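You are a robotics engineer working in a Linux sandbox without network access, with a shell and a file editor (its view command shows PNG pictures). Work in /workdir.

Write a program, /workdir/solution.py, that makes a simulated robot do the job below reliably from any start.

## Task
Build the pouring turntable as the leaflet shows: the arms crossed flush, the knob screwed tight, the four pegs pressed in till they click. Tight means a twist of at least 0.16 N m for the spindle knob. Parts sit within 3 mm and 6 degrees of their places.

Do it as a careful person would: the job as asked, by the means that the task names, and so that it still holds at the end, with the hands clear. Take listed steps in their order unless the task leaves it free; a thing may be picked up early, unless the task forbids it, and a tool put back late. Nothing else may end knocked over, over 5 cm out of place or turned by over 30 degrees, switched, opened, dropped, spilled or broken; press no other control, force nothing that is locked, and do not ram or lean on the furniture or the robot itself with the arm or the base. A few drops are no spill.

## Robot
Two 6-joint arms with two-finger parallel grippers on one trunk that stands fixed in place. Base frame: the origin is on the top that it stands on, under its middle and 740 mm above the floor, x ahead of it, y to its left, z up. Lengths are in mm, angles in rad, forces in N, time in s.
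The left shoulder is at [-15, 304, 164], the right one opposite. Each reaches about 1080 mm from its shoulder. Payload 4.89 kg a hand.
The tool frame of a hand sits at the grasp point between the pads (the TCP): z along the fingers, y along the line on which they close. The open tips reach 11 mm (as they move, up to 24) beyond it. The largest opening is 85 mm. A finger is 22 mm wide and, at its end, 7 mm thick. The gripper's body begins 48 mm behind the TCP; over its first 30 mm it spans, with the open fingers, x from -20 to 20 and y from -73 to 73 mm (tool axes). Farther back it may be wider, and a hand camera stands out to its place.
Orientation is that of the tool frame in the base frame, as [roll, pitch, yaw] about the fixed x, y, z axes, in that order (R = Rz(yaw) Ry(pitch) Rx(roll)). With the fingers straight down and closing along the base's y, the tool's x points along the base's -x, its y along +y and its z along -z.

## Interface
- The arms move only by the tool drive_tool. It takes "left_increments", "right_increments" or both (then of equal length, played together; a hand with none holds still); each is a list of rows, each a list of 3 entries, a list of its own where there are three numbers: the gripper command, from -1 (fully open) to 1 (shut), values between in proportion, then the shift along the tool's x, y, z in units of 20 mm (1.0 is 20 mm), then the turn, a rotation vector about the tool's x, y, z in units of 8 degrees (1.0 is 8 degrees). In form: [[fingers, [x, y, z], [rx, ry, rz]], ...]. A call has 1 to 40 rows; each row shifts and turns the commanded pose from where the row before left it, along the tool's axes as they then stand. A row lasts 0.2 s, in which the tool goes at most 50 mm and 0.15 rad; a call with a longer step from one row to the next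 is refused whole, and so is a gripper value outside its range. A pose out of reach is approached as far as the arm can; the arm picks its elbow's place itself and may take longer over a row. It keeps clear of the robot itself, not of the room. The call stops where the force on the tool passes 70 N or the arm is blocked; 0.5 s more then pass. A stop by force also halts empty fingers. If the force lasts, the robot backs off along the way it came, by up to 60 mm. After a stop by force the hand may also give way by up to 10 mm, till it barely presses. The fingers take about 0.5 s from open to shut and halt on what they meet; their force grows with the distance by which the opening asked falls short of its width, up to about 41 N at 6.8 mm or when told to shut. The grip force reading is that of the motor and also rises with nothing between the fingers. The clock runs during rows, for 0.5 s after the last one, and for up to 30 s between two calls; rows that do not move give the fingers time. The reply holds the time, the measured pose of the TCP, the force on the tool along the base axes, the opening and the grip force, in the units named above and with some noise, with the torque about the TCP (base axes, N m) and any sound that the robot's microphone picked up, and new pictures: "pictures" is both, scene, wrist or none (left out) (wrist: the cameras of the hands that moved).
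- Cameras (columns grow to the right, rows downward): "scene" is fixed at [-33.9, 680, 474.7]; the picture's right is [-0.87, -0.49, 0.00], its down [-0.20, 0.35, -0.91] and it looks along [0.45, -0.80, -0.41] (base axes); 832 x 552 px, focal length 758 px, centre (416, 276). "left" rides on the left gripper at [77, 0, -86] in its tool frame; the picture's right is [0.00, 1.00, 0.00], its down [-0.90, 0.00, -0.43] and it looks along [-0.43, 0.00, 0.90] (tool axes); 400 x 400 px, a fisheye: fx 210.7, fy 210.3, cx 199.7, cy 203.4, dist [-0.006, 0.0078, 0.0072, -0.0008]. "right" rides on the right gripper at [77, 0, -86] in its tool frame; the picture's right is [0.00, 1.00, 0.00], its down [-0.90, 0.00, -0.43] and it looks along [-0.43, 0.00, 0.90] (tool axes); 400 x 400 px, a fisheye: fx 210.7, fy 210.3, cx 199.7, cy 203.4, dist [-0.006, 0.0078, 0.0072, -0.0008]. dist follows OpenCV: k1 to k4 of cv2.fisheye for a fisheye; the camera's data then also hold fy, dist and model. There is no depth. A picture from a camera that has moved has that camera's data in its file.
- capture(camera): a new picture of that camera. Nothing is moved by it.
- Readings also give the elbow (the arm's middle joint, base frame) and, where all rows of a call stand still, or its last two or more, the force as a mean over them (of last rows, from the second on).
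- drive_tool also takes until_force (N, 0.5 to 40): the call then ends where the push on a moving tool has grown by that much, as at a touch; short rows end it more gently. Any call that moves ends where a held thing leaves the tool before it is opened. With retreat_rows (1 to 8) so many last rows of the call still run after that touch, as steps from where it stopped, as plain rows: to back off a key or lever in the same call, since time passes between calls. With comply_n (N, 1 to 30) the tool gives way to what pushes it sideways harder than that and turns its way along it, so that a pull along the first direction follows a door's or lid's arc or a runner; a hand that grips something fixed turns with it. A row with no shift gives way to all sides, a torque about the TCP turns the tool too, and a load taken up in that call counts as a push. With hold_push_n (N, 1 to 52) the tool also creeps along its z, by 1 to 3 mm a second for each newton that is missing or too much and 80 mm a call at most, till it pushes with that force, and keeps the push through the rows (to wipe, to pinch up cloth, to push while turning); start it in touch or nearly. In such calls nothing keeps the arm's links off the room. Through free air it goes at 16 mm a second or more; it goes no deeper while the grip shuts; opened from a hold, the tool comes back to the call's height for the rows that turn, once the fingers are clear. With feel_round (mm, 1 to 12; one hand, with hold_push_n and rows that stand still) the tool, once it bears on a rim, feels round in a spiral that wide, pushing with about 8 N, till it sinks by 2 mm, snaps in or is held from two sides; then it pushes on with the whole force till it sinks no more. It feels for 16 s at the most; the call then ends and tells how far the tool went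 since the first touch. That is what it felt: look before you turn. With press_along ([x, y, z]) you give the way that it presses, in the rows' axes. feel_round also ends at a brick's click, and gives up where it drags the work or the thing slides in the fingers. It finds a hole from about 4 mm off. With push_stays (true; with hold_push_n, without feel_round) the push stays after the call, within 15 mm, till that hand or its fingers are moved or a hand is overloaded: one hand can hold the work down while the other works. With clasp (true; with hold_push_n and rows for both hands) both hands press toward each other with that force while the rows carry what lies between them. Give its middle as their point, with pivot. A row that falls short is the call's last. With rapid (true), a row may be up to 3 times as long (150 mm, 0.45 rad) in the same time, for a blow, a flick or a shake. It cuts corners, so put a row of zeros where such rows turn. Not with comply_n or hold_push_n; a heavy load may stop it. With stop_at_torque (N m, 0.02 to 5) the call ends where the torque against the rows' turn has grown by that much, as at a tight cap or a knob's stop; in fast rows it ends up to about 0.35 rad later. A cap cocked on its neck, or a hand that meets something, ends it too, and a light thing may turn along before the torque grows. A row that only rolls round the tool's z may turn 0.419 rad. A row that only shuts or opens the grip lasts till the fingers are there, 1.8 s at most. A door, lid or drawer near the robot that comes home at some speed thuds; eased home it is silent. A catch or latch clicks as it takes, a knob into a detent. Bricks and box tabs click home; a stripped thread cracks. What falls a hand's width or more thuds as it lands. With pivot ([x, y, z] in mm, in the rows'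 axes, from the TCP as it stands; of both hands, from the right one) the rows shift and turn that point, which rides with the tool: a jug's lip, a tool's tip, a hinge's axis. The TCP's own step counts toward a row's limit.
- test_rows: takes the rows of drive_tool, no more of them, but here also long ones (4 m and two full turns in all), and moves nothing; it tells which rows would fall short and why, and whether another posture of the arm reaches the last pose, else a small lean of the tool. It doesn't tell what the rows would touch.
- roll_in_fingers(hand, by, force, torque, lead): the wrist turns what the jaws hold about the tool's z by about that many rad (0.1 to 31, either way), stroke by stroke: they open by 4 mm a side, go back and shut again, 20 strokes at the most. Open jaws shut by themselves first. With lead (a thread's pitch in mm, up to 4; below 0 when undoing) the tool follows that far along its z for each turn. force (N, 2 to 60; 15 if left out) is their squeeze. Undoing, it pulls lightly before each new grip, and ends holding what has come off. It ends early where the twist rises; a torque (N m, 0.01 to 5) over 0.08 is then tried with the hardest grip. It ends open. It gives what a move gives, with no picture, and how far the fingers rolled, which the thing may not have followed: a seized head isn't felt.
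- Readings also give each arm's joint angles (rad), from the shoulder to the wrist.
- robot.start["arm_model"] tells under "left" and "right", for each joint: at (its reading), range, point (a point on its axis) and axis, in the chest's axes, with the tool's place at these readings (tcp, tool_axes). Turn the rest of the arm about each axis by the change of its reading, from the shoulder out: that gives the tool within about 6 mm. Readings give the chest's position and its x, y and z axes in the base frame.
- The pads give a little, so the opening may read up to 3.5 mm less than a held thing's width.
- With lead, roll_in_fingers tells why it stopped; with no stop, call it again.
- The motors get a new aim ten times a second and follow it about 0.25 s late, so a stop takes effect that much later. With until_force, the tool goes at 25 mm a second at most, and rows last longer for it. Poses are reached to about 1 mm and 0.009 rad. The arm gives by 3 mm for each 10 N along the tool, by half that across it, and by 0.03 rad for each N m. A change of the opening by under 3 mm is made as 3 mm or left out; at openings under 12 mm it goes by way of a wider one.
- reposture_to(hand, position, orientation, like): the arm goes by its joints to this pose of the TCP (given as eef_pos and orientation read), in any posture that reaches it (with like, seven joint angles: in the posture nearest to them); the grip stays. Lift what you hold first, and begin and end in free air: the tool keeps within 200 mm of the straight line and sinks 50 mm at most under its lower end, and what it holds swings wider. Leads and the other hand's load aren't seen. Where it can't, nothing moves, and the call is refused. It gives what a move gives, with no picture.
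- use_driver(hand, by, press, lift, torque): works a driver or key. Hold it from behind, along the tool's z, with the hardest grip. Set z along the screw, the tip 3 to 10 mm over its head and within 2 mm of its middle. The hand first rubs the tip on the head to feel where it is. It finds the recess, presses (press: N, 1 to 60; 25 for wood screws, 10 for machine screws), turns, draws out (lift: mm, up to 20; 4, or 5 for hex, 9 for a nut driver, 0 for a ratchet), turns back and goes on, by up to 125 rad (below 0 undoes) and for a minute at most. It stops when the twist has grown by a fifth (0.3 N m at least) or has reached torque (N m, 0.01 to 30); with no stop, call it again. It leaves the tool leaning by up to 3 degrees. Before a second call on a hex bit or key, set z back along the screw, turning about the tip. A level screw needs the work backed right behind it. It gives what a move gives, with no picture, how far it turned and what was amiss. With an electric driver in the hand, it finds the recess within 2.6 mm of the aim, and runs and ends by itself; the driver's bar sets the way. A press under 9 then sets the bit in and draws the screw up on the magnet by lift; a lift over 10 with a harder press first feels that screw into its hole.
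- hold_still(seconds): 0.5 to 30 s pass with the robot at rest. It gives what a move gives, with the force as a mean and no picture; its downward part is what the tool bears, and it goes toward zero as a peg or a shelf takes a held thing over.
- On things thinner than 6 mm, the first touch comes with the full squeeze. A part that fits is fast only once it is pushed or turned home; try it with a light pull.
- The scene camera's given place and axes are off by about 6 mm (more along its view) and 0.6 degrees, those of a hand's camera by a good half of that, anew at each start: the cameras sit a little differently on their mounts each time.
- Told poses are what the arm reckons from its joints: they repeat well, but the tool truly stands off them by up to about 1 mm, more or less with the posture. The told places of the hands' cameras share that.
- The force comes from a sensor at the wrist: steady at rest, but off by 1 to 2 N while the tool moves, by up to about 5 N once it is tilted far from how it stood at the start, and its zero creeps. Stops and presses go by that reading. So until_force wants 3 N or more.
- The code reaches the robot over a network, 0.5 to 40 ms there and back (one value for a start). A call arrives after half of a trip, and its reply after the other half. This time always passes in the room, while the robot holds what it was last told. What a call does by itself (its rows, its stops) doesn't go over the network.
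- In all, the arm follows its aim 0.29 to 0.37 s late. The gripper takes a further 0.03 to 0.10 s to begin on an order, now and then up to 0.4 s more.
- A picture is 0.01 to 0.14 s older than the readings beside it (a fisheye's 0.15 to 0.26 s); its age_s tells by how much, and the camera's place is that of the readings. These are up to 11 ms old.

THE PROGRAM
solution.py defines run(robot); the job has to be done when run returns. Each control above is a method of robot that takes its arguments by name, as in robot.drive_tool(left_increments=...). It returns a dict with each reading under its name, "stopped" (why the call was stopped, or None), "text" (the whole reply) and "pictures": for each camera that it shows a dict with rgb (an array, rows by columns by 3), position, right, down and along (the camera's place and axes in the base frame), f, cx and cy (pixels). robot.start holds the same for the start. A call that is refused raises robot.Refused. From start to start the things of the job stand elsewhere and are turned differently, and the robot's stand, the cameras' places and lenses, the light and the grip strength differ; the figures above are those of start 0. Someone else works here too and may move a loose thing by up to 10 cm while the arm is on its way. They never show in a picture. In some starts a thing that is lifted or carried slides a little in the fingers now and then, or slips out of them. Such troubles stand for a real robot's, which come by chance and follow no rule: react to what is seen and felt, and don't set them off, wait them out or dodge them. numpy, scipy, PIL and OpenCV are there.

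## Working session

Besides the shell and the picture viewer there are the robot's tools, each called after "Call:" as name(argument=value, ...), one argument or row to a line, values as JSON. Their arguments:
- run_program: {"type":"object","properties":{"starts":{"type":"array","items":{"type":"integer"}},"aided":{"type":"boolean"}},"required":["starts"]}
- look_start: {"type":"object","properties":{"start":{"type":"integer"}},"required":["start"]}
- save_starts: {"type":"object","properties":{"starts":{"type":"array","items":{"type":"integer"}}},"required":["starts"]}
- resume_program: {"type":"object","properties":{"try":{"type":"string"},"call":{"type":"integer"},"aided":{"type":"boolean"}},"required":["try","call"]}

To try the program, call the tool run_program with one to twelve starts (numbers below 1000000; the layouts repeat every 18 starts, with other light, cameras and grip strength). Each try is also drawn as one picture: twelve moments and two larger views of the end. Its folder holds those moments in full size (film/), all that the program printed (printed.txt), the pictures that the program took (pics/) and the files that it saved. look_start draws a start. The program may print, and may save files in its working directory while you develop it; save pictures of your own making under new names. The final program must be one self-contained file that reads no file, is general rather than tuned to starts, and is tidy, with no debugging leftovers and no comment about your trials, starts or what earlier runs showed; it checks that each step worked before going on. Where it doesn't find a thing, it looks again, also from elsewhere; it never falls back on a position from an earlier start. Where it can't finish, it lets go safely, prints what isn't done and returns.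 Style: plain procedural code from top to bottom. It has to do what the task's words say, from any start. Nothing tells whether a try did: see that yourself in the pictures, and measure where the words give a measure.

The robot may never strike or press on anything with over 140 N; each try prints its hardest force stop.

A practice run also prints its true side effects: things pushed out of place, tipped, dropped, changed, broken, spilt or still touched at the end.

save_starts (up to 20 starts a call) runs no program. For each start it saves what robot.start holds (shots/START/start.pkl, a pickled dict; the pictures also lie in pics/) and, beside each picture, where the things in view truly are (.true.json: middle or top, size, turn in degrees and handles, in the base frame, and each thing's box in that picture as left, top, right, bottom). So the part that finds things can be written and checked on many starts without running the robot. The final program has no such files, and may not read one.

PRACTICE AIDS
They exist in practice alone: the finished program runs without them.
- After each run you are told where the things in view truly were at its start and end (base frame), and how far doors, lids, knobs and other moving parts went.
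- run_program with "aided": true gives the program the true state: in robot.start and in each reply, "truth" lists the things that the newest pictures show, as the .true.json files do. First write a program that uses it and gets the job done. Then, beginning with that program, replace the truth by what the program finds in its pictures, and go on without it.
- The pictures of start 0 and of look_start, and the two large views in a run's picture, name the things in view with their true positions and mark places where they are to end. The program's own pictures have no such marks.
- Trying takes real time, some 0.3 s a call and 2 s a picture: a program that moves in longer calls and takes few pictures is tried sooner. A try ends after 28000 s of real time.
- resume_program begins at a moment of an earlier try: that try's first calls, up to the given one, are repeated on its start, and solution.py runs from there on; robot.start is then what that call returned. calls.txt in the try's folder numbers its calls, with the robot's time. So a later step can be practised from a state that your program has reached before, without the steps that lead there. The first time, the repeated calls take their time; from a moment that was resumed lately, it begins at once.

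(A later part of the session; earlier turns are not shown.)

```bash
cd /workdir; ls; ls dev runs; cat dev/lib1.py
```

```text
dev
pics
runs
shots
solution.py
start0
dev:
cal1.py
cal2.py
cal3.py
e1.py
e2.py
e3.py
e4.py
e5.py
e6.py
lib0.py
lib1.py
mont.py
vis.py

runs:
002_start4
003_start0
004_start6
005_start6
006_start6
007_start6
008_start6
009_start0
009_start1
009_start10
009_start12
009_start17
009_start4
import numpy as np, cv2, pickle, json
from scipy.spatial.transform import Rotation as Rot

S = {'cmd':{}, 'op':{'left':85,'right':85}, 'truth':{}}
def note(r):
    S['r'] = r
    for t in r.get('truth',[]) or []:
        if t['name']!='canvas peg': S['truth'][t['name']]=t
    return r
def pose(hand='left'):
    r = S['r']
    return np.array(r[hand+'_eef_pos'], float), Rot.from_euler('xyz', r[hand+'_orientation']).as_matrix()
def down(yaw=0.0, lean=0.0):
    return Rot.from_euler('z', yaw).as_matrix() @ np.diag([-1.0, 1.0, -1.0]) @ Rot.from_euler('y', lean).as_matrix()
def gval(op):
    return float(np.clip(1 - 2*op/85.0, -1, 1))
def rows_to(p0, R0, p1, R1, op, step=40.0, turn=0.14):
    p1 = np.array(p1, float)
    rv = Rot.from_matrix(R0.T @ R1).as_rotvec()
    n = int(max(1, np.ceil(np.linalg.norm(p1-p0)/step), np.ceil(np.linalg.norm(rv)/turn)))
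    rows = []
    R = R0
    for i in range(n):
        rows.append([gval(op), (R.T @ (p1-p0)/n/20).tolist(), (rv/n/np.radians(8)).tolist()])
        R = R @ Rot.from_rotvec(rv/n).as_matrix()
    return rows
def still(op, n):
    return [[gval(op), [0,0,0], [0,0,0]] for _ in range(n)]
def show(tag,r,hand='left'):
    extra=[l for l in r['text'].split('\n') if not l.startswith(('left_','right_','chest','clock','left joints','right joints'))]
    print(tag, r[hand+'_eef_pos'], r[hand+'_orientation'], 'F', r[hand+'_force'], 'T', r[hand+'_torque'], 'gap', r[hand+'_finger_gap'], r[hand+'_finger_force'], 't', r['clock'], extra or '')
def go(robot, way, op=None, hand='left', step=40.0, settle=1, tag='', **kw):
    op = S['op'][hand] if op is None else op
    S['op'][hand]=op
    p, R = S['cmd'].get(hand) or pose(hand)
    rows = []
    for p1, R1 in way:
        R1 = R if R1 is None else R1
        rows += rows_to(p, R, p1, R1, op, step)
        p, R = np.array(p1, float), R1
    rows += still(op, settle)
    while rows:
        r = note(robot.drive_tool(**{hand+'_increments': rows[:40]}, **kw))
        rows = rows[40:]
        if r['stopped']: break
    q, Q = pose(hand)
    S['cmd'][hand] = None if (r['stopped'] or 'hold_push_n' in kw or 'fell short' in r['text'] or np.linalg.norm(q-p)>15) else (p,R)
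    show(f'{tag} to {np.round(p,1)}', r, hand)
    return r
def C(name):
    return np.array(S['truth'][name]['centre'],float)
def park(robot,h1=-2.7,rad=430):
    p,R=pose('right'); base=np.array([60,-420.])
    h0=S['r']['right_joint angles'][0]
    way=[([p[0],p[1],235],None)]
    n=int(abs(h1-h0)/0.3)+1
    for h in np.linspace(h0,h1,n+1)[1:]:
        xy=base+rad*np.array([np.cos(h),np.sin(h)])+134*np.array([-np.sin(h),np.cos(h)])
        way.append(([xy[0],xy[1],235],down(h-h0)))
    return go(robot,way,85,hand='right',step=48)
def at(xy,z): return np.array([xy[0],xy[1],z],float)
```

```bash
cd /workdir; cat dev/e3.py; echo ------; cat dev/e4.py; echo ------; cat dev/e5.py; echo ------; cat dev/e6.py
```

```text
def ring(robot,name,w,zg,h,yaw=-np.pi/2,off=(0,0)):
    R=down(yaw)
    c=C(name)
    go(robot,[(at(pose()[0],160),None),(at(c,160),R),(at(c,70),R)],op=min(85,w+24),pictures='wrist',tag=name)
    c=C(name)
    go(robot,[(at(c,70),R),(at(c,zg),R)],step=15,pictures='wrist')
    go(robot,[],op=0,settle=4,pictures='wrist',tag='shut')
    f=C('spindle foot')
    z0=98+zg-4
    go(robot,[(at(c,160),R),(at(f,160),R),(at(f,z0+25),R)],pictures='wrist')
    f=C('spindle foot')+np.array([*off,0])
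    go(robot,[(at(f,z0+3),R)],pictures='wrist')
    r=go(robot,[(at(f,zg+20),R)],step=5,until_force=5,settle=0,pictures='wrist',tag='down')
    if pose()[0][2]>z0-20:
        go(robot,[],settle=3,hold_push_n=8,feel_round=4,pictures='wrist',tag='feel')
        r=go(robot,[(at(pose()[0],zg+20),R)],step=5,until_force=5,settle=0,pictures='wrist',tag='down')
    go(robot,[],op=min(85,w+16),settle=3,tag='open')
    go(robot,[(at(pose()[0],150),None)],pictures='both')
    print(S['truth'][name],S['truth']['spindle foot'])
def arm(robot,name,yawto,d=32):
    t=S['truth'][name]; c=C(name); yaw=np.radians((t['yaw']+90)%180-90); R=down(yaw)
    go(robot,[(at(pose()[0],160),None),(at(c-d*R[:,0],160),R),(at(c-d*R[:,0],80),R)],op=50,pictures='wrist',tag=name)
    t=S['truth'][name]; c=C(name); yaw=np.radians((t['yaw']+90)%180-90); R=down(yaw)
    g=c-d*R[:,0]; zg=30
    go(robot,[(at(g,70),R),(at(g,zg),R)],step=15,pictures='wrist')
    go(robot,[],op=0,settle=4,pictures='wrist',tag='shut')
    R2=down(yawto); f=C('spindle foot')-d*R2[:,0]; z0=98+zg-4
    go(robot,[(at(g,160),R),(at(f,160),R2),(at(f,z0+25),R2)],pictures='wrist')
    f=C('spindle foot')-d*R2[:,0]
    go(robot,[(at(f,z0+3),R2)],pictures='wrist')
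    r=go(robot,[(at(f,zg+20),R2)],step=5,until_force=4,settle=0,pictures='wrist',tag='down')
    if pose()[0][2]>z0-20:
        go(robot,[],settle=3,hold_push_n=6,feel_round=4,pictures='wrist',tag='feel')
        r=go(robot,[(at(pose()[0],zg+20),R2)],step=5,until_force=4,settle=0,pictures='wrist',tag='down')
    go(robot,[],op=42,settle=3,tag='open')
    go(robot,[(at(pose()[0],150),None)],pictures='both')
    print(S['truth'][name],S['truth']['spindle foot'])
def run(robot):
    note(robot.start)
    p,R=pose()
    go(robot,[([330,0,240],down())],pictures='wrist')
    park(robot)
    f=C('spindle foot')
    for yaw,z,d in [(0,150,0),(-1.05,130,-30),(-2.1,200,0),(-3.1,130,-50),(-1.57,115,0),(0,115,-60),(1.0,150,-20)]:
        R=down(yaw)
        go(robot,[(at(f+d*R[:,0],z),R)],pictures='wrist',settle=2)
    go(robot,[(at(f,160),down(-0.5))])
    ring(robot,'ball bearing',32,30,12)
    ring(robot,'hub disc',56,26.5,16)
    arm(robot,'black arm',0)
    arm(robot,'teal arm',-np.pi/2)
    ring(robot,'nylon collar',28,30,10)
------
def run(robot):
    note(robot.start); S['op']['left']=44
    R=down(-np.pi/2)
    go(robot,[(at((336,-319),160),R),(at((336,-319),75),R)],op=60,pictures='wrist')
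    c=C('spindle knob'); print(S['truth']['spindle knob'])
    zg=39
    go(robot,[(at(c,75),R),(at(c,zg),R)],step=15,pictures='wrist')
    go(robot,[],op=0,settle=4,pictures='wrist',tag='shut')
    f=np.array([284.,13,0]); z0=98+zg-4
    R2=down(-np.pi/4)
    go(robot,[(at(c,170),R),(at(f,170),R2),(at(f,z0+25),R2)],pictures='both')
    go(robot,[(at(f,z0+3),R2)],pictures='wrist')
    r=go(robot,[(at(f,zg+20),R2)],step=5,until_force=4,settle=0,pictures='both',tag='down')
    print(S['truth']['spindle knob'])
    for k in range(8):
        r=note(robot.roll_in_fingers(hand='left',by=12,lead=1.25,torque=0.22))
        show('roll',r)
        r=robot.capture(camera='scene'); print([t for t in r['truth'] if t['name'] in ('spindle knob','spindle foot','teal arm')])
        if 'twist' in S['r']['text']: break
    S['cmd']['left']=None; S['op']['left']=50
    go(robot,[(at(f,170),None)],pictures='both')
------
def tr(robot):
    r=robot.capture(camera='scene'); print('   ',[(t['name'],t['centre'],t['yaw'],t['tilt'],t['foot_top_z']) for t in r['truth'] if t['name'] in ('spindle foot','teal arm') or (t['name']=='canvas peg' and t['centre'][2]>40)])
def run(robot):
    note(robot.start); S['op']['left']=50
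    pegs=[(373,-188),(384,-237),(395,-285),(407,-334)]
    f=np.array([284.,13.4,0])
    for k,(c,ang) in enumerate(zip(pegs[:2],[-90,0])):
        R=down(-np.pi/2+0.22)
        go(robot,[(at(pose()[0],170),None),(at(c,170),R),(at(c,85),R)],op=36,pictures='wrist')
        zg=47
        go(robot,[(at(c,zg),R)],step=15,pictures='wrist')
        go(robot,[],op=0,settle=4,pictures='wrist',tag='shut')
        go(robot,[(at(c,zg+20),R)],step=5,pictures='both')
        h=f+112*np.array([np.cos(np.radians(ang)),np.sin(np.radians(ang)),0]); z0=78+zg-7
        R2=down(np.radians(ang))
        go(robot,[(at(c,170),R),(at(h,170),R2),(at(h,z0+25),R2)],pictures='both')
        go(robot,[(at(h,z0+3),R2)],pictures='wrist')
        r=go(robot,[(at(h,z0-15),R2)],step=3,until_force=4,settle=0,pictures='wrist',tag='down')
        if pose()[0][2]>z0-2.5:
            go(robot,[],settle=3,hold_push_n=8,feel_round=3,pictures='wrist',tag='feel')
        tr(robot)
        for i in range(11):
            p=(S['cmd']['left'] or pose())[0]
            r=go(robot,[(p-[0,0,1.2],None)],settle=2,tag='press')
            if r['left_force'][2]>30: break
        tr(robot)
        go(robot,[],op=36,settle=3,tag='open',pictures='both')
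        go(robot,[(at(h,170),None)],pictures='both')
        tr(robot)
------
def run(robot):
    note(robot.start)
    log=[]
    def shot(tag,way):
        r=go(robot,way,pictures='wrist',settle=2,tag=tag)
        log.append(dict(tag=tag,pic=r['pictures']['left'],p=r['left_eef_pos'],o=r['left_orientation'],q=r['left_joint angles'],truth=r['truth']))
    shot('over',[([330,0,240],down())])
    park(robot)
    f=C('spindle foot')
    def aim(c,yaw,lean,dist,side=0):
        R=down(yaw,lean)
        return (c-R[:,2]*dist+R[:,1]*side,R)
    for yaw,lean,d,s in [(0,0,120,0),(0,-0.35,125,0),(-1.0,0,200,0),(-2.0,0.3,150,0),(-3.0,0,125,0),(-2.0,0,125,50),(-1.0,0,125,-50),(0,0,200,0),(1.0,0,130,0)]:
        shot('foot',[aim(at(f,0),yaw,lean,d,s)])
    shot('arms',[([320,270,200],down())])
    f=(C('teal arm')+C('black arm'))/2
    for yaw,lean,d,s in [(0,0,80,0),(0,-0.3,130,0),(-0.8,0,160,0),(-1.6,0,110,0),(-2.4,0,90,0),(-3.0,0,130,0),(-1.6,0.3,150,0)]:
        shot('arms',[aim(at(f,0),yaw,lean,d,s)])
    shot('parts',[([300,150,200],down(-1.57)),([290,-300,200],down(-1.57))])
    for n in ['ball bearing','hub disc','nylon collar','spindle knob']:
        R=down(-1.57); c=C(n)
        shot(n,[(at(c,150)-R[:,0]*20,R)] if n=='hub disc' else [(at(c,90)-R[:,0]*20,R)])
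    pickle.dump(log,open('log.pkl','wb'))
```

```bash
cd /workdir; cat dev/vis.py; echo ------; cat dev/cal1.py; echo ------; cat dev/cal2.py; echo ------; cat dev/cal3.py; echo -----; cat dev/mont.py
```

```text
import numpy as np, cv2, json
def load(f):
    c=json.load(open(f[:-4]+'.json'))
    for k in ('position','right','down','along','dist'):
        if k in c: c[k]=np.array(c[k],float)
    c['rgb']=cv2.imread(f)[:,:,::-1].copy()
    return c
def proj(c,P):
    d=np.asarray(P,float)-c['position']
    x,y,z=d@c['right'],d@c['down'],d@c['along']
    if 'dist' not in c: return np.stack([c['cx']+c['f']*x/z,c['cy']+c['f']*y/z],-1)
    r=np.hypot(x,y)+1e-9; t=np.arctan2(r,z); k=c['dist']
    td=t*(1+k[0]*t**2+k[1]*t**4+k[2]*t**6+k[3]*t**8)
    return np.stack([c['cx']+c['f']*td*x/r,c['cy']+c['fy']*td*y/r],-1)
def plane(c,o,u,v,hw,hh,res):
    a=np.arange(-hw,hw+1e-6,res); b=np.arange(-hh,hh+1e-6,res)
    P=np.array(o,float)+a[None,:,None]*np.array(u,float)+b[:,None,None]*np.array(v,float)
    uv=proj(c,P).astype(np.float32)
    return cv2.remap(c['rgb'],uv[...,0],uv[...,1],cv2.INTER_CUBIC)
def grid(im,hw,hh,res,step=10,o=(0,0),sg=(1,1)):
    im=im.copy()
    for a in np.arange(-(hw//step)*step,hw+1,step):
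        x=int(round((a+hw)/res)); cv2.line(im,(x,0),(x,8),(0,255,0)); cv2.putText(im,str(int(o[0]+sg[0]*a)),(x-8,20),0,0.35,(0,255,0))
    for b in np.arange(-(hh//step)*step,hh+1,step):
        y=int(round((b+hh)/res)); cv2.line(im,(0,y),(8,y),(0,255,0)); cv2.putText(im,str(int(o[1]+sg[1]*b)),(10,y+3),0,0.35,(0,255,0))
    return im
def save(f,im): cv2.imwrite(f,im[:,:,::-1])
------
import sys; sys.path.insert(0,'dev')
from vis import *
from scipy.spatial.transform import Rotation as Rot
from scipy.optimize import least_squares
from scipy.ndimage import map_coordinates, gaussian_filter1d
def fixed(c,m):
    A=np.array([c['right'],c['down'],c['along']]).T
    u,_,vt=np.linalg.svd(A); A=u@vt
    B=A@Rot.from_rotvec(m[3:6]).as_matrix()
    d=dict(c); d.update(position=c['position']+A@m[:3],right=B[:,0],down=B[:,1],along=B[:,2]); return d
def circle(x,y,z,r,n=120):
    a=np.arange(n)*2*np.pi/n
    return np.stack([x+r*np.cos(a),y+r*np.sin(a),z+0*a],-1),np.stack([np.cos(a),np.sin(a),0*a],-1)
def edges(c,P,N,reach,lin=False):
    u=proj(c,P); t=proj(c,P+np.cross(N,[0,0,1.])*0.1)-u; n=np.stack([t[:,1],-t[:,0]],-1); n/=np.linalg.norm(n,axis=1)[:,None]
    n*=np.sign(((proj(c,P+N*0.1)-u)*n).sum(1))[:,None]
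    s=np.arange(-reach-3,reach+3.01,0.25)
    g=c['rgb'].astype(float).mean(2)
    if lin: g=(g/255)**2.2*255
    q=u[:,None]+s[None,:,None]*n[:,None]
    v=map_coordinates(g,[q[...,1],q[...,0]],order=3,mode='nearest')
    d=gaussian_filter1d(v,3,axis=1,order=1)*4
    k=12+d[:,12:-12].argmax(1); i=np.arange(len(u))
    a,b,e=d[i,k-1],d[i,k],d[i,k+1]
    off=s[k]+0.25*np.clip(0.5*(a-e)/(a-2*b+e-1e-9),-1,1)
    ok=(b>10)&(np.hypot(u[:,0]-200,u[:,1]-203)<225)&(u.min(1)>5)&(u.max(1)<395)
    return u+off[:,None]*n,n,ok
def calib(files,foot,free,lin=False,h0=10,show=True):
    cs=[load(f) for f in files]
    x=np.array([0,0,0,0,0,0,foot[0],foot[1],h0,85,0.])
    for reach in (12,4,2):
        obs=[edges(fixed(c,x),*circle(*x[6:10]),reach,lin) for c in cs]
        def res(y,split=False):
            z=x.copy(); z[free]=y
            o=[(((proj(fixed(c,z),circle(*z[6:10])[0])-m)*n).sum(1)+z[10])[ok] for c,(m,n,ok) in zip(cs,obs)]
            return o if split else np.concatenate(o)
        s=least_squares(res,x[free],loss='cauchy',f_scale=0.3,x_scale=np.array([1,1,1,.005,.005,.005,1,1,1,1,1])[free]); x[free]=s.x
    if show: print(np.round(x[:3],2),np.round(np.degrees(x[3:6]),3),np.round(x[6:],2),[f'{np.median(np.abs(r)):.2f}/{len(r)}' for r in res(s.x,True)])
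    return x
if __name__=='__main__':
    np.set_printoptions(suppress=True,linewidth=200)
    F=[f'runs/006_start6/pics/{i:03d}_left.png' for i in (4,5,6,8,9,11,12)]
    for lin in (False,True):
        calib(F,(284,13),list(range(8)),lin)
        calib(F,(284,13),list(range(8))+[9],lin)
        calib(F,(284,13),list(range(8))+[10],lin)
        calib(F,(284,13),list(range(8))+[9,10],lin)
    calib(F[:4],(284,13),list(range(8)))
    calib(F[3:],(284,13),list(range(8)))
    F=[f'runs/003_start0/pics/{i:03d}_left.png' for i in (1,2,4,6,7)]
    calib(F,(331,-23),list(range(9)))
    calib(F,(331,-23),list(range(10)))
------
import sys; sys.path.insert(0,'dev')
from cal1 import *
np.set_printoptions(suppress=True,linewidth=220)
MOUNT=np.array([77,0,-86.])
def fixed2(c,m):
    A=np.array([c['right'],c['down'],c['along']]).T
    u,_,vt=np.linalg.svd(A); A=u@vt
    M=np.array([[0,1,0],[-0.9026,0,-0.4305],[-0.4305,0,0.9026]]).T
    R=A@M.T; p=c['position']-R@MOUNT
    W=Rot.from_rotvec([m[11],m[12],0]).as_matrix()
    B=W@A@Rot.from_rotvec(m[3:6]).as_matrix()
    d=dict(c); d.update(position=p+W@(R@MOUNT+A@m[:3]),right=B[:,0],down=B[:,1],along=B[:,2],f=c['f']*(1+m[14]),fy=c['fy']*(1+m[14])); return d
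def rim(c,x):
    # torus-like edge: centre radius x[9]-x[13], height x[8]
    P,N=circle(x[6],x[7],x[8],x[9]-x[13])
    d=P-c['position']; a=(d*N).sum(1); b=-d[:,2]; L=np.hypot(a,b)
    return P+x[13]*(N*(b/L)[:,None]+np.array([0,0,1.])*(a/L)[:,None]),N
def calib(files,foot,free,h0=10,rr=0,plot=False):
    cs=[load(f) for f in files]
    x=np.array([0,0,0,0,0,0,foot[0],foot[1],h0,85,0.,0,0,rr,0])
    for reach in (12,4,2):
        obs=[edges(fixed2(c,x),*rim(c,x),reach) for c in cs]
        def res(y,split=False):
            z=x.copy(); z[free]=y
            o=[(((proj(fixed2(c,z),rim(c,z)[0])-m)*n).sum(1)+z[10])[ok] for c,(m,n,ok) in zip(cs,obs)]
            return o if split else np.concatenate(o)
        s=least_squares(res,x[free],loss='cauchy',f_scale=0.3,x_scale=np.array([1,1,1,.005,.005,.005,1,1,1,1,1,.005,.005,1,.005])[free]); x[free]=s.x
    print(np.round(x[:3],2),np.round(np.degrees(x[3:6]),3),np.round(x[6:11],2),np.round(np.degrees(x[11:13]),3),np.round(x[13:],4),[f'{np.median(np.abs(r)):.2f}' for r in res(s.x,True)])
    if plot:
        for r in res(s.x,True): print(np.round(r.reshape(-1,6).mean(1),2))
    return x
if __name__=='__main__':
    F=[f'runs/006_start6/pics/{i:03d}_left.png' for i in (4,5,6,8,9,11,12)]
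    b=list(range(8))
    calib(F,(284,13),b+[11,12])
    calib(F,(284,13),b+[9,11,12])
    calib(F,(284,13),b+[9,11,12,13])
    calib(F,(284,13),b+[10,11,12,13])
    calib(F,(284,13),b+[11,12,13,14])
    calib(F,(284,13),b+[9,10,11,12,13,14])
    calib(F,(284,13),b+[9,10,11,12,13],plot=True)
------
import sys,pickle; sys.path.insert(0,'dev')
from cal2 import *
import cal2
def hole(c,P,r):
    # coarse: darkest disc near P in the plane
    im=plane(c,P,[1,0,0],[0,1,0],16,16,0.5).astype(float).mean(2)
    yy,xx=np.mgrid[-16:17,-16:17]*0.5; d=np.hypot(xx,yy)
    k=((d>r)&(d<r+3.5))*1.; k/=k.sum(); i=(d<r)*1.; k-=i/i.sum()
    s=cv2.filter2D(np.log(im+8),-1,k)[16:-16,16:-16]; j=np.unravel_index(s.argmax(),s.shape)
    if s.max()<0.3: return None
    x=np.array([P[0]+j[1]*.5-8,P[1]+j[0]*.5-8,r])
    for it in range(2):
        m,n,ok=edges(c,*circle(x[0],x[1],P[2],x[2],24),1.5)
        ok|=True
        f=lambda x:((proj(c,circle(x[0],x[1],P[2],x[2],24)[0])-m)*n).sum(1)
        o=least_squares(f,x,loss='cauchy',f_scale=0.2); x=o.x
    u=proj(c,[x[0],x[1],P[2]])
    if np.median(abs(o.fun))>0.2 or abs(x[2]-r)>0.8 or np.hypot(*(u-200))>215 or u.min()<8 or u.max()>392: return None
    return u,x[2]
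def bundle(L,free):
    cs=[l['pic'] for l in L if l['tag']=='arms']
    T={t['name']:t for t in L[10]['truth']}
    H=[]
    for n in ('teal arm','black arm'):
        a=np.radians(T[n]['yaw']); 
        for s in (-112,112): H.append([T[n]['centre'][0]+s*np.cos(a),T[n]['centre'][1]+s*np.sin(a),20])
    H=np.array(H)
    obs=[(c,i,hole(c,h,4.3)) for c in cs for i,h in enumerate(H)]; obs=[o for o in obs if o[2]]
    def res(y):
        x=np.zeros(15); x[free]=y[9:]
        return np.concatenate([proj(fixed2(c,x),[y[2*i],y[2*i+1],y[8]])-u for c,i,(u,r) in obs]+[[(y[8]-20)*0.05]])
    y=np.r_[H[:,:2].ravel(),20,np.zeros(len(free))]
    s=least_squares(res,y,loss='cauchy',f_scale=0.3,x_scale='jac'); x=np.zeros(15); x[free]=s.x[9:]; y=s.x
    h=y[:8].reshape(4,2)
    print(' holes',np.round(x[:3],2),np.round(np.degrees(x[3:6]),3),np.round(np.degrees(x[11:13]),3),round(x[14],4),'z',round(y[8],2),'len',np.round([np.linalg.norm(h[0]-h[1]),np.linalg.norm(h[2]-h[3])],2),'dc',np.round((h-H[:,:2]).mean(0),2),len(obs),f'{np.median(abs(s.fun)):.3f} r {np.median([o[2][1] for o in obs]):.2f}')
    return x
if __name__=='__main__':
  for k in (0,1,4,10,12,17):
    L=pickle.load(open(f'runs/009_start{k}/log.pkl','rb')); print(k)
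    bundle(L,[0,1,2,3,4,5]); bundle(L,[0,1,2,3,4,5,11,12]); bundle(L,[0,1,2,3,4,5,11,12,14])
    cal2.load=lambda c:c
    f=[t for t in L[1]['truth'] if t['name']=='spindle foot'][0]['centre']
    F=[l['pic'] for l in L if l['tag']=='foot']
    print(' foot ',f,end=' ')
    cal2.calib(F,f,list(range(10))+[11,12],h0=10,rr=2)
-----
import sys,cv2,numpy as np
# mont.py out scale cols files...
out,sc,cols=sys.argv[1],float(sys.argv[2]),int(sys.argv[3])
ims=[]
for f in sys.argv[4:]:
    crop=None
    if '@' in f:
        f,c=f.split('@'); crop=[int(x) for x in c.split(',')]
    im=cv2.imread(f)
    if crop: im=im[crop[1]:crop[3],crop[0]:crop[2]]
    im=cv2.resize(im,None,fx=sc,fy=sc,interpolation=cv2.INTER_CUBIC if sc>1 else cv2.INTER_AREA)
    cv2.putText(im,f.split('/')[-1][:-4],(5,15),0,0.5,(0,255,0),1)
    ims.append(im)
h=max(i.shape[0] for i in ims); w=max(i.shape[1] for i in ims)
ims=[cv2.copyMakeBorder(i,0,h-i.shape[0],0,w-i.shape[1],0) for i in ims]
while len(ims)%cols: ims.append(np.zeros_like(ims[0]))
cv2.imwrite(out,np.vstack([np.hstack(ims[i:i+cols]) for i in range(0,len(ims),cols)]))
```

```bash
cd /workdir; cat runs/008_start6/printed.txt | cut -c1-260; ls runs/008_start6 runs/008_start6/pics runs/008_start6/film
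```

```text
 to [ 373. -188.   85.] [372.0, -189.3, 84.4] [3.14, -0.002, 1.789] F [0.5, -0.1, 0.5] T [0.02, 0.07, 0.02] gap 36.4 0.0 t 315.7 
 to [ 373. -188.   47.] [372.1, -188.9, 46.6] [3.14, -0.002, 1.789] F [0.2, -0.4, 0.7] T [0.06, 0.02, 0.01] gap 36.4 0.1 t 317.1 
shut to [ 373. -188.   47.] [372.2, -188.9, 46.7] [3.14, -0.002, 1.789] F [1.3, -0.5, 0.5] T [0.1, 0.03, 0.02] gap 17.9 33.7 t 318.8 
 to [ 373. -188.   67.] [371.9, -189.0, 66.6] [3.14, -0.002, 1.789] F [0.4, -0.5, 0.1] T [0.12, 0.04, 0.02] gap 17.9 34.0 t 320.5 
 to [284.  -98.6 143. ] [282.5, -99.2, 142.3] [-3.14, 0.002, 1.569] F [0.2, -0.9, 0.9] T [0.15, 0.03, 0.03] gap 17.9 33.7 t 323.0 
 to [284.  -98.6 121. ] [283.2, -98.9, 120.4] [-3.14, 0.002, 1.569] F [0.6, -0.6, 0.6] T [0.11, 0.09, 0.01] gap 17.9 34.0 t 324.1 
down to [284.  -98.6 103. ] [283.4, -99.2, 113.6] [-3.14, 0.002, 1.569] F [0.2, -0.3, 1.9] T [0.12, 0.02, 0.01] gap 17.9 33.7 t 325.6 ["stopped in row 5 (left hand): the force on the tool changed by as much as was asked; the commanded pose now lies on the row'
    [('spindle foot', [284.0, 14.0, 49.0], -23.0, 0, [0.0, 98.0]), ('teal arm', [284.0, 14.0, 71.0], 87.0, 2, [57.0, 84.0]), ('canvas peg', [283.0, -98.0, 91.0], 90.0, 0, [74.0, 108.0])]
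press to [283.4 -99.2 112.4] [283.8, -99.4, 112.7] [-3.14, 0.002, 1.569] F [0.3, -0.6, 2.9] T [0.13, 0.04, 0.0] gap 17.9 33.9 t 326.9 
press to [283.4 -99.2 111.2] [283.6, -99.4, 111.9] [-3.14, 0.002, 1.569] F [0.2, -0.2, 3.8] T [0.08, 0.01, 0.0] gap 17.9 34.1 t 328.2 
press to [283.4 -99.2 110. ] [283.5, -99.6, 111.1] [-3.14, 0.002, 1.569] F [0.4, -0.2, 4.0] T [0.08, 0.04, 0.0] gap 17.9 34.0 t 329.4 
press to [283.4 -99.2 108.8] [283.2, -99.6, 110.5] [-3.14, 0.002, 1.569] F [0.5, -0.4, 4.5] T [0.13, 0.06, 0.0] gap 17.9 33.6 t 330.7 
press to [283.4 -99.2 107.6] [283.5, -99.5, 109.7] [-3.142, 0.002, 1.569] F [0.3, -0.1, 6.0] T [0.1, 0.03, 0.01] gap 17.9 34.0 t 332.0 
press to [283.4 -99.2 106.4] [283.6, -99.6, 109.2] [-3.142, 0.002, 1.569] F [0.0, -0.1, 6.6] T [0.1, 0.0, 0.01] gap 17.9 34.5 t 333.3 
press to [283.4 -99.2 105.2] [283.5, -99.7, 108.6] [-3.142, 0.005, 1.569] F [0.1, -1.6, 9.3] T [-0.02, 0.04, 0.0] gap 17.9 33.7 t 334.5 
press to [283.4 -99.2 104. ] [283.8, -99.9, 108.0] [3.142, 0.002, 1.569] F [-0.2, 0.4, 11.1] T [0.08, 0.0, 0.01] gap 17.9 33.9 t 335.8 
press to [283.4 -99.2 102.8] [283.5, -99.6, 107.8] [-3.142, 0.005, 1.569] F [0.0, -1.7, 12.2] T [-0.06, 0.02, 0.01] gap 17.9 33.5 t 337.1 
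press to [283.4 -99.2 101.6] [283.6, -99.7, 106.8] [-3.142, 0.005, 1.569] F [0.0, -2.2, 14.7] T [0.07, 0.03, 0.0] gap 17.9 34.1 t 338.4 
press to [283.4 -99.2 100.4] [283.5, -99.6, 106.4] [3.14, 0.007, 1.569] F [-0.4, -2.0, 16.3] T [0.09, 0.0, 0.0] gap 17.9 33.3 t 339.6 
    [('spindle foot', [284.0, 14.0, 49.0], -23.0, 0, [0.0, 98.0]), ('teal arm', [284.0, 14.0, 71.0], 87.0, 6, [49.0, 92.0]), ('canvas peg', [283.0, -99.0, 84.0], 90.0, 0, [67.0, 101.0])]
open to [283.4 -99.2 100.4] [283.3, -99.7, 109.3] [3.14, 0.007, 1.569] F [1.0, -0.2, 0.0] T [0.06, 0.12, 0.02] gap 36.4 0.1 t 342.4 ['heard: thud']
 to [284.  -98.6 170. ] [283.4, -98.9, 169.3] [3.138, -0.002, 1.569] F [0.3, -1.1, 0.0] T [0.16, 0.05, -0.01] gap 36.4 0.1 t 343.7 
    [('spindle foot', [284.0, 14.0, 49.0], -23.0, 0, [0.0, 98.0]), ('teal arm', [284.0, 14.0, 70.0], 87.0, 0, [62.0, 78.0])]
 to [ 384. -237.   85.] [382.7, -237.4, 84.8] [3.136, -0.004, 1.788] F [0.2, -0.6, 0.5] T [0.11, 0.02, 0.01] gap 36.4 0.0 t 346.4 
 to [ 384. -237.   47.] [383.6, -236.9, 46.7] [3.136, -0.004, 1.788] F [0.1, -0.4, 0.6] T [0.09, 0.0, 0.04] gap 36.4 0.1 t 347.9 
shut to [ 384. -237.   47.] [383.6, -236.9, 46.8] [3.136, -0.004, 1.788] F [0.0, -0.4, 0.7] T [0.09, -0.02, 0.04] gap 17.9 33.3 t 349.6 
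 to [ 384. -237.   67.] [383.7, -236.9, 66.6] [3.136, -0.004, 1.788] F [0.2, -0.5, -0.2] T [0.1, 0.01, 0.0] gap 17.9 34.0 t 351.2 
 to [396.   13.4 143. ] [395.2, 12.9, 143.5] [3.136, 0.003, 3.14] F [0.5, -0.5, 0.3] T [0.08, 0.09, 0.01] gap 17.9 34.0 t 354.9 
 to [396.   13.4 121. ] [395.4, 13.0, 121.1] [3.136, 0.003, 3.14] F [0.6, -0.7, 0.6] T [0.12, 0.09, 0.03] gap 17.9 33.4 t 356.0 
down to [396.   13.4 103. ] [395.5, 12.8, 112.1] [3.136, 0.003, 3.14] F [0.6, -0.3, 2.1] T [0.07, 0.11, 0.02] gap 17.9 33.7 t 357.7 ["stopped in row 6 (left hand): the force on the tool changed by as much as was asked; the commanded pose now lies on the row's 
    [('spindle foot', [284.0, 14.0, 49.0], -23.0, 0, [0.0, 98.0]), ('teal arm', [284.0, 14.0, 71.0], 87.0, 3, [62.0, 80.0]), ('canvas peg', [395.0, 13.0, 90.0], -179.0, 0, [72.0, 107.0])]
press to [395.5  12.8 110.9] [395.5, 12.8, 111.6] [3.136, 0.003, 3.14] F [0.9, -0.8, 2.8] T [0.15, 0.13, 0.01] gap 17.9 33.9 t 359.0 
press to [395.5  12.8 109.7] [395.6, 12.8, 110.6] [3.136, 0.003, 3.14] F [0.7, 0.0, 3.5] T [0.03, 0.12, 0.02] gap 17.9 33.9 t 360.3 
press to [395.5  12.8 108.5] [395.6, 12.6, 109.9] [3.136, 0.003, 3.14] F [0.2, 0.0, 4.1] T [0.04, 0.06, 0.02] gap 17.9 33.9 t 361.5 
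press to [395.5  12.8 107.3] [395.7, 12.6, 108.9] [3.138, 0.003, 3.14] F [0.0, -0.1, 6.3] T [0.05, 0.03, 0.02] gap 17.9 33.9 t 362.8 
press to [395.5  12.8 106.1] [396.0, 13.6, 108.9] [3.138, 0.005, 3.14] F [1.4, -0.3, 7.6] T [0.02, 0.1, 0.04] gap 17.9 34.3 t 364.1 
press to [395.5  12.8 104.9] [396.3, 13.0, 108.0] [3.138, 0.005, 3.14] F [0.9, -0.4, 9.5] T [0.04, 0.09, 0.04] gap 17.9 33.9 t 365.4 
press to [395.5  12.8 103.7] [396.3, 12.9, 107.7] [3.138, 0.007, 3.14] F [1.6, -0.6, 10.7] T [0.06, 0.06, 0.04] gap 17.9 33.1 t 366.6 
press to [395.5  12.8 102.5] [396.4, 12.7, 106.8] [3.138, 0.007, 3.14] F [1.6, -0.3, 12.4] T [0.01, 0.06, 0.04] gap 17.9 34.2 t 367.9 
press to [395.5  12.8 101.3] [396.6, 12.4, 106.3] [3.14, 0.007, 3.14] F [1.8, -0.4, 14.2] T [0.03, 0.09, 0.04] gap 17.9 33.7 t 369.2 
press to [395.5  12.8 100.1] [396.9, 12.7, 106.1] [3.142, 0.009, 3.14] F [2.6, -1.4, 15.1] T [0.08, 0.09, 0.04] gap 17.9 34.0 t 370.4 
press to [395.5  12.8  98.9] [397.1, 12.3, 105.6] [3.14, 0.011, 3.14] F [2.7, -0.6, 16.9] T [0.04, 0.07, 0.03] gap 17.9 33.3 t 371.7 
    [('spindle foot', [284.0, 14.0, 49.0], -23.0, 0, [0.0, 98.0]), ('teal arm', [284.0, 14.0, 71.0], 87.0, 6, [61.0, 81.0]), ('canvas peg', [397.0, 12.0, 83.0], -179.0, 1, [66.0, 100.0])]
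open to [395.5  12.8  98.9] [397.0, 12.3, 108.6] [3.14, 0.011, 3.14] F [0.6, -0.9, 0.9] T [0.12, 0.09, 0.02] gap 36.4 0.0 t 374.6 ['heard: thud']
 to [396.   13.4 170. ] [396.2, 14.1, 169.9] [3.138, 0.002, 3.14] F [0.7, 0.1, -0.4] T [-0.01, 0.11, 0.03] gap 36.4 0.0 t 375.9 
    [('spindle foot', [284.0, 14.0, 49.0], -23.0, 0, [0.0, 98.0]), ('teal arm', [284.0, 14.0, 70.0], 87.0, 0, [62.0, 78.0])]
runs/008_start6:
calls.txt
film
film.png
pics
printed.txt
solution.py

runs/008_start6/film:
00_126s.png
01_182s.png
02_287s.png
03_313s.png
04_323s.png
05_340s.png
06_342s.png
07_344s.png
08_355s.png
09_372s.png
10_376s.png
11_376s.png

runs/008_start6/pics:
096_left.json
096_left.png
096_scene.json
096_scene.png
097_left.json
097_left.png
098_left.json
098_left.png
099_left.json
099_left.png
100_left.json
100_left.png
100_scene.json
100_scene.png
101_left.json
101_left.png
101_scene.json
101_scene.png
102_left.json
102_left.png
103_left.json
103_left.png
104_scene.json
104_scene.png
116_scene.json
116_scene.png
117_left.json
117_left.png
117_scene.json
117_scene.png
118_left.json
118_left.png
118_scene.json
118_scene.png
119_scene.json
119_scene.png
120_left.json
120_left.png
121_left.json
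121_left.png
122_left.json
122_left.png
123_left.json
123_left.png
123_scene.json
123_scene.png
124_left.json
124_left.png
124_scene.json
124_scene.png
125_left.json
125_left.png
126_left.json
126_left.png
127_scene.json
127_scene.png
139_scene.json
139_scene.png
140_left.json
140_left.png
140_scene.json
140_scene.png
141_left.json
141_left.png
141_scene.json
141_scene.png
142_scene.json
142_scene.png
```

View /workdir/start0/pics/000_scene.png

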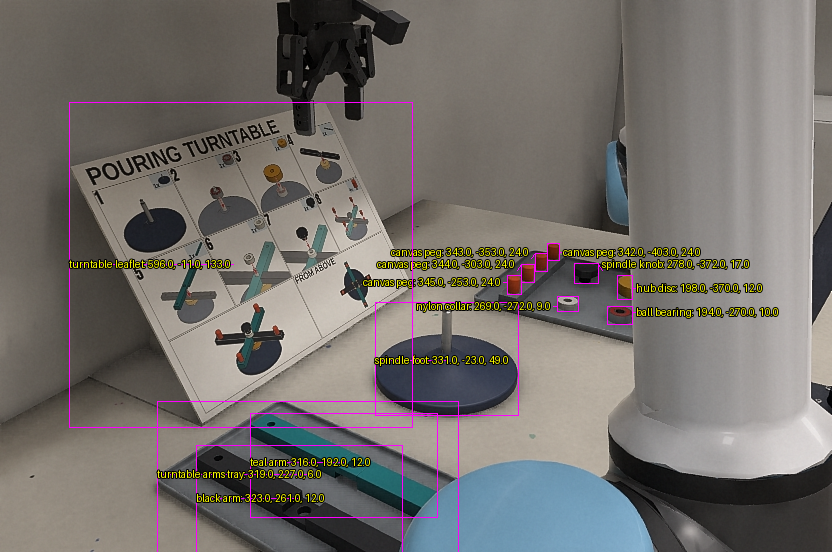

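```bash
cd /workdir; P=runs/008_start6/pics; python3 dev/mont.py /tmp/m.png 3 3 $P/101_left.png@120,150,280,330 $P/102_left.png@120,150,280,330 $P/103_left.png@120,150,280,330 $P/124_left.png@120,150,280,330 $P/125_left.png@120,150,280,330 $P/126_left.png@120,150,280,330; python3 dev/mont.py /tmp/m2.png 1 2 $P/101_scene.png $P/104_scene.png $P/116_scene.png $P/139_scene.png
```

```text
(no output)
```

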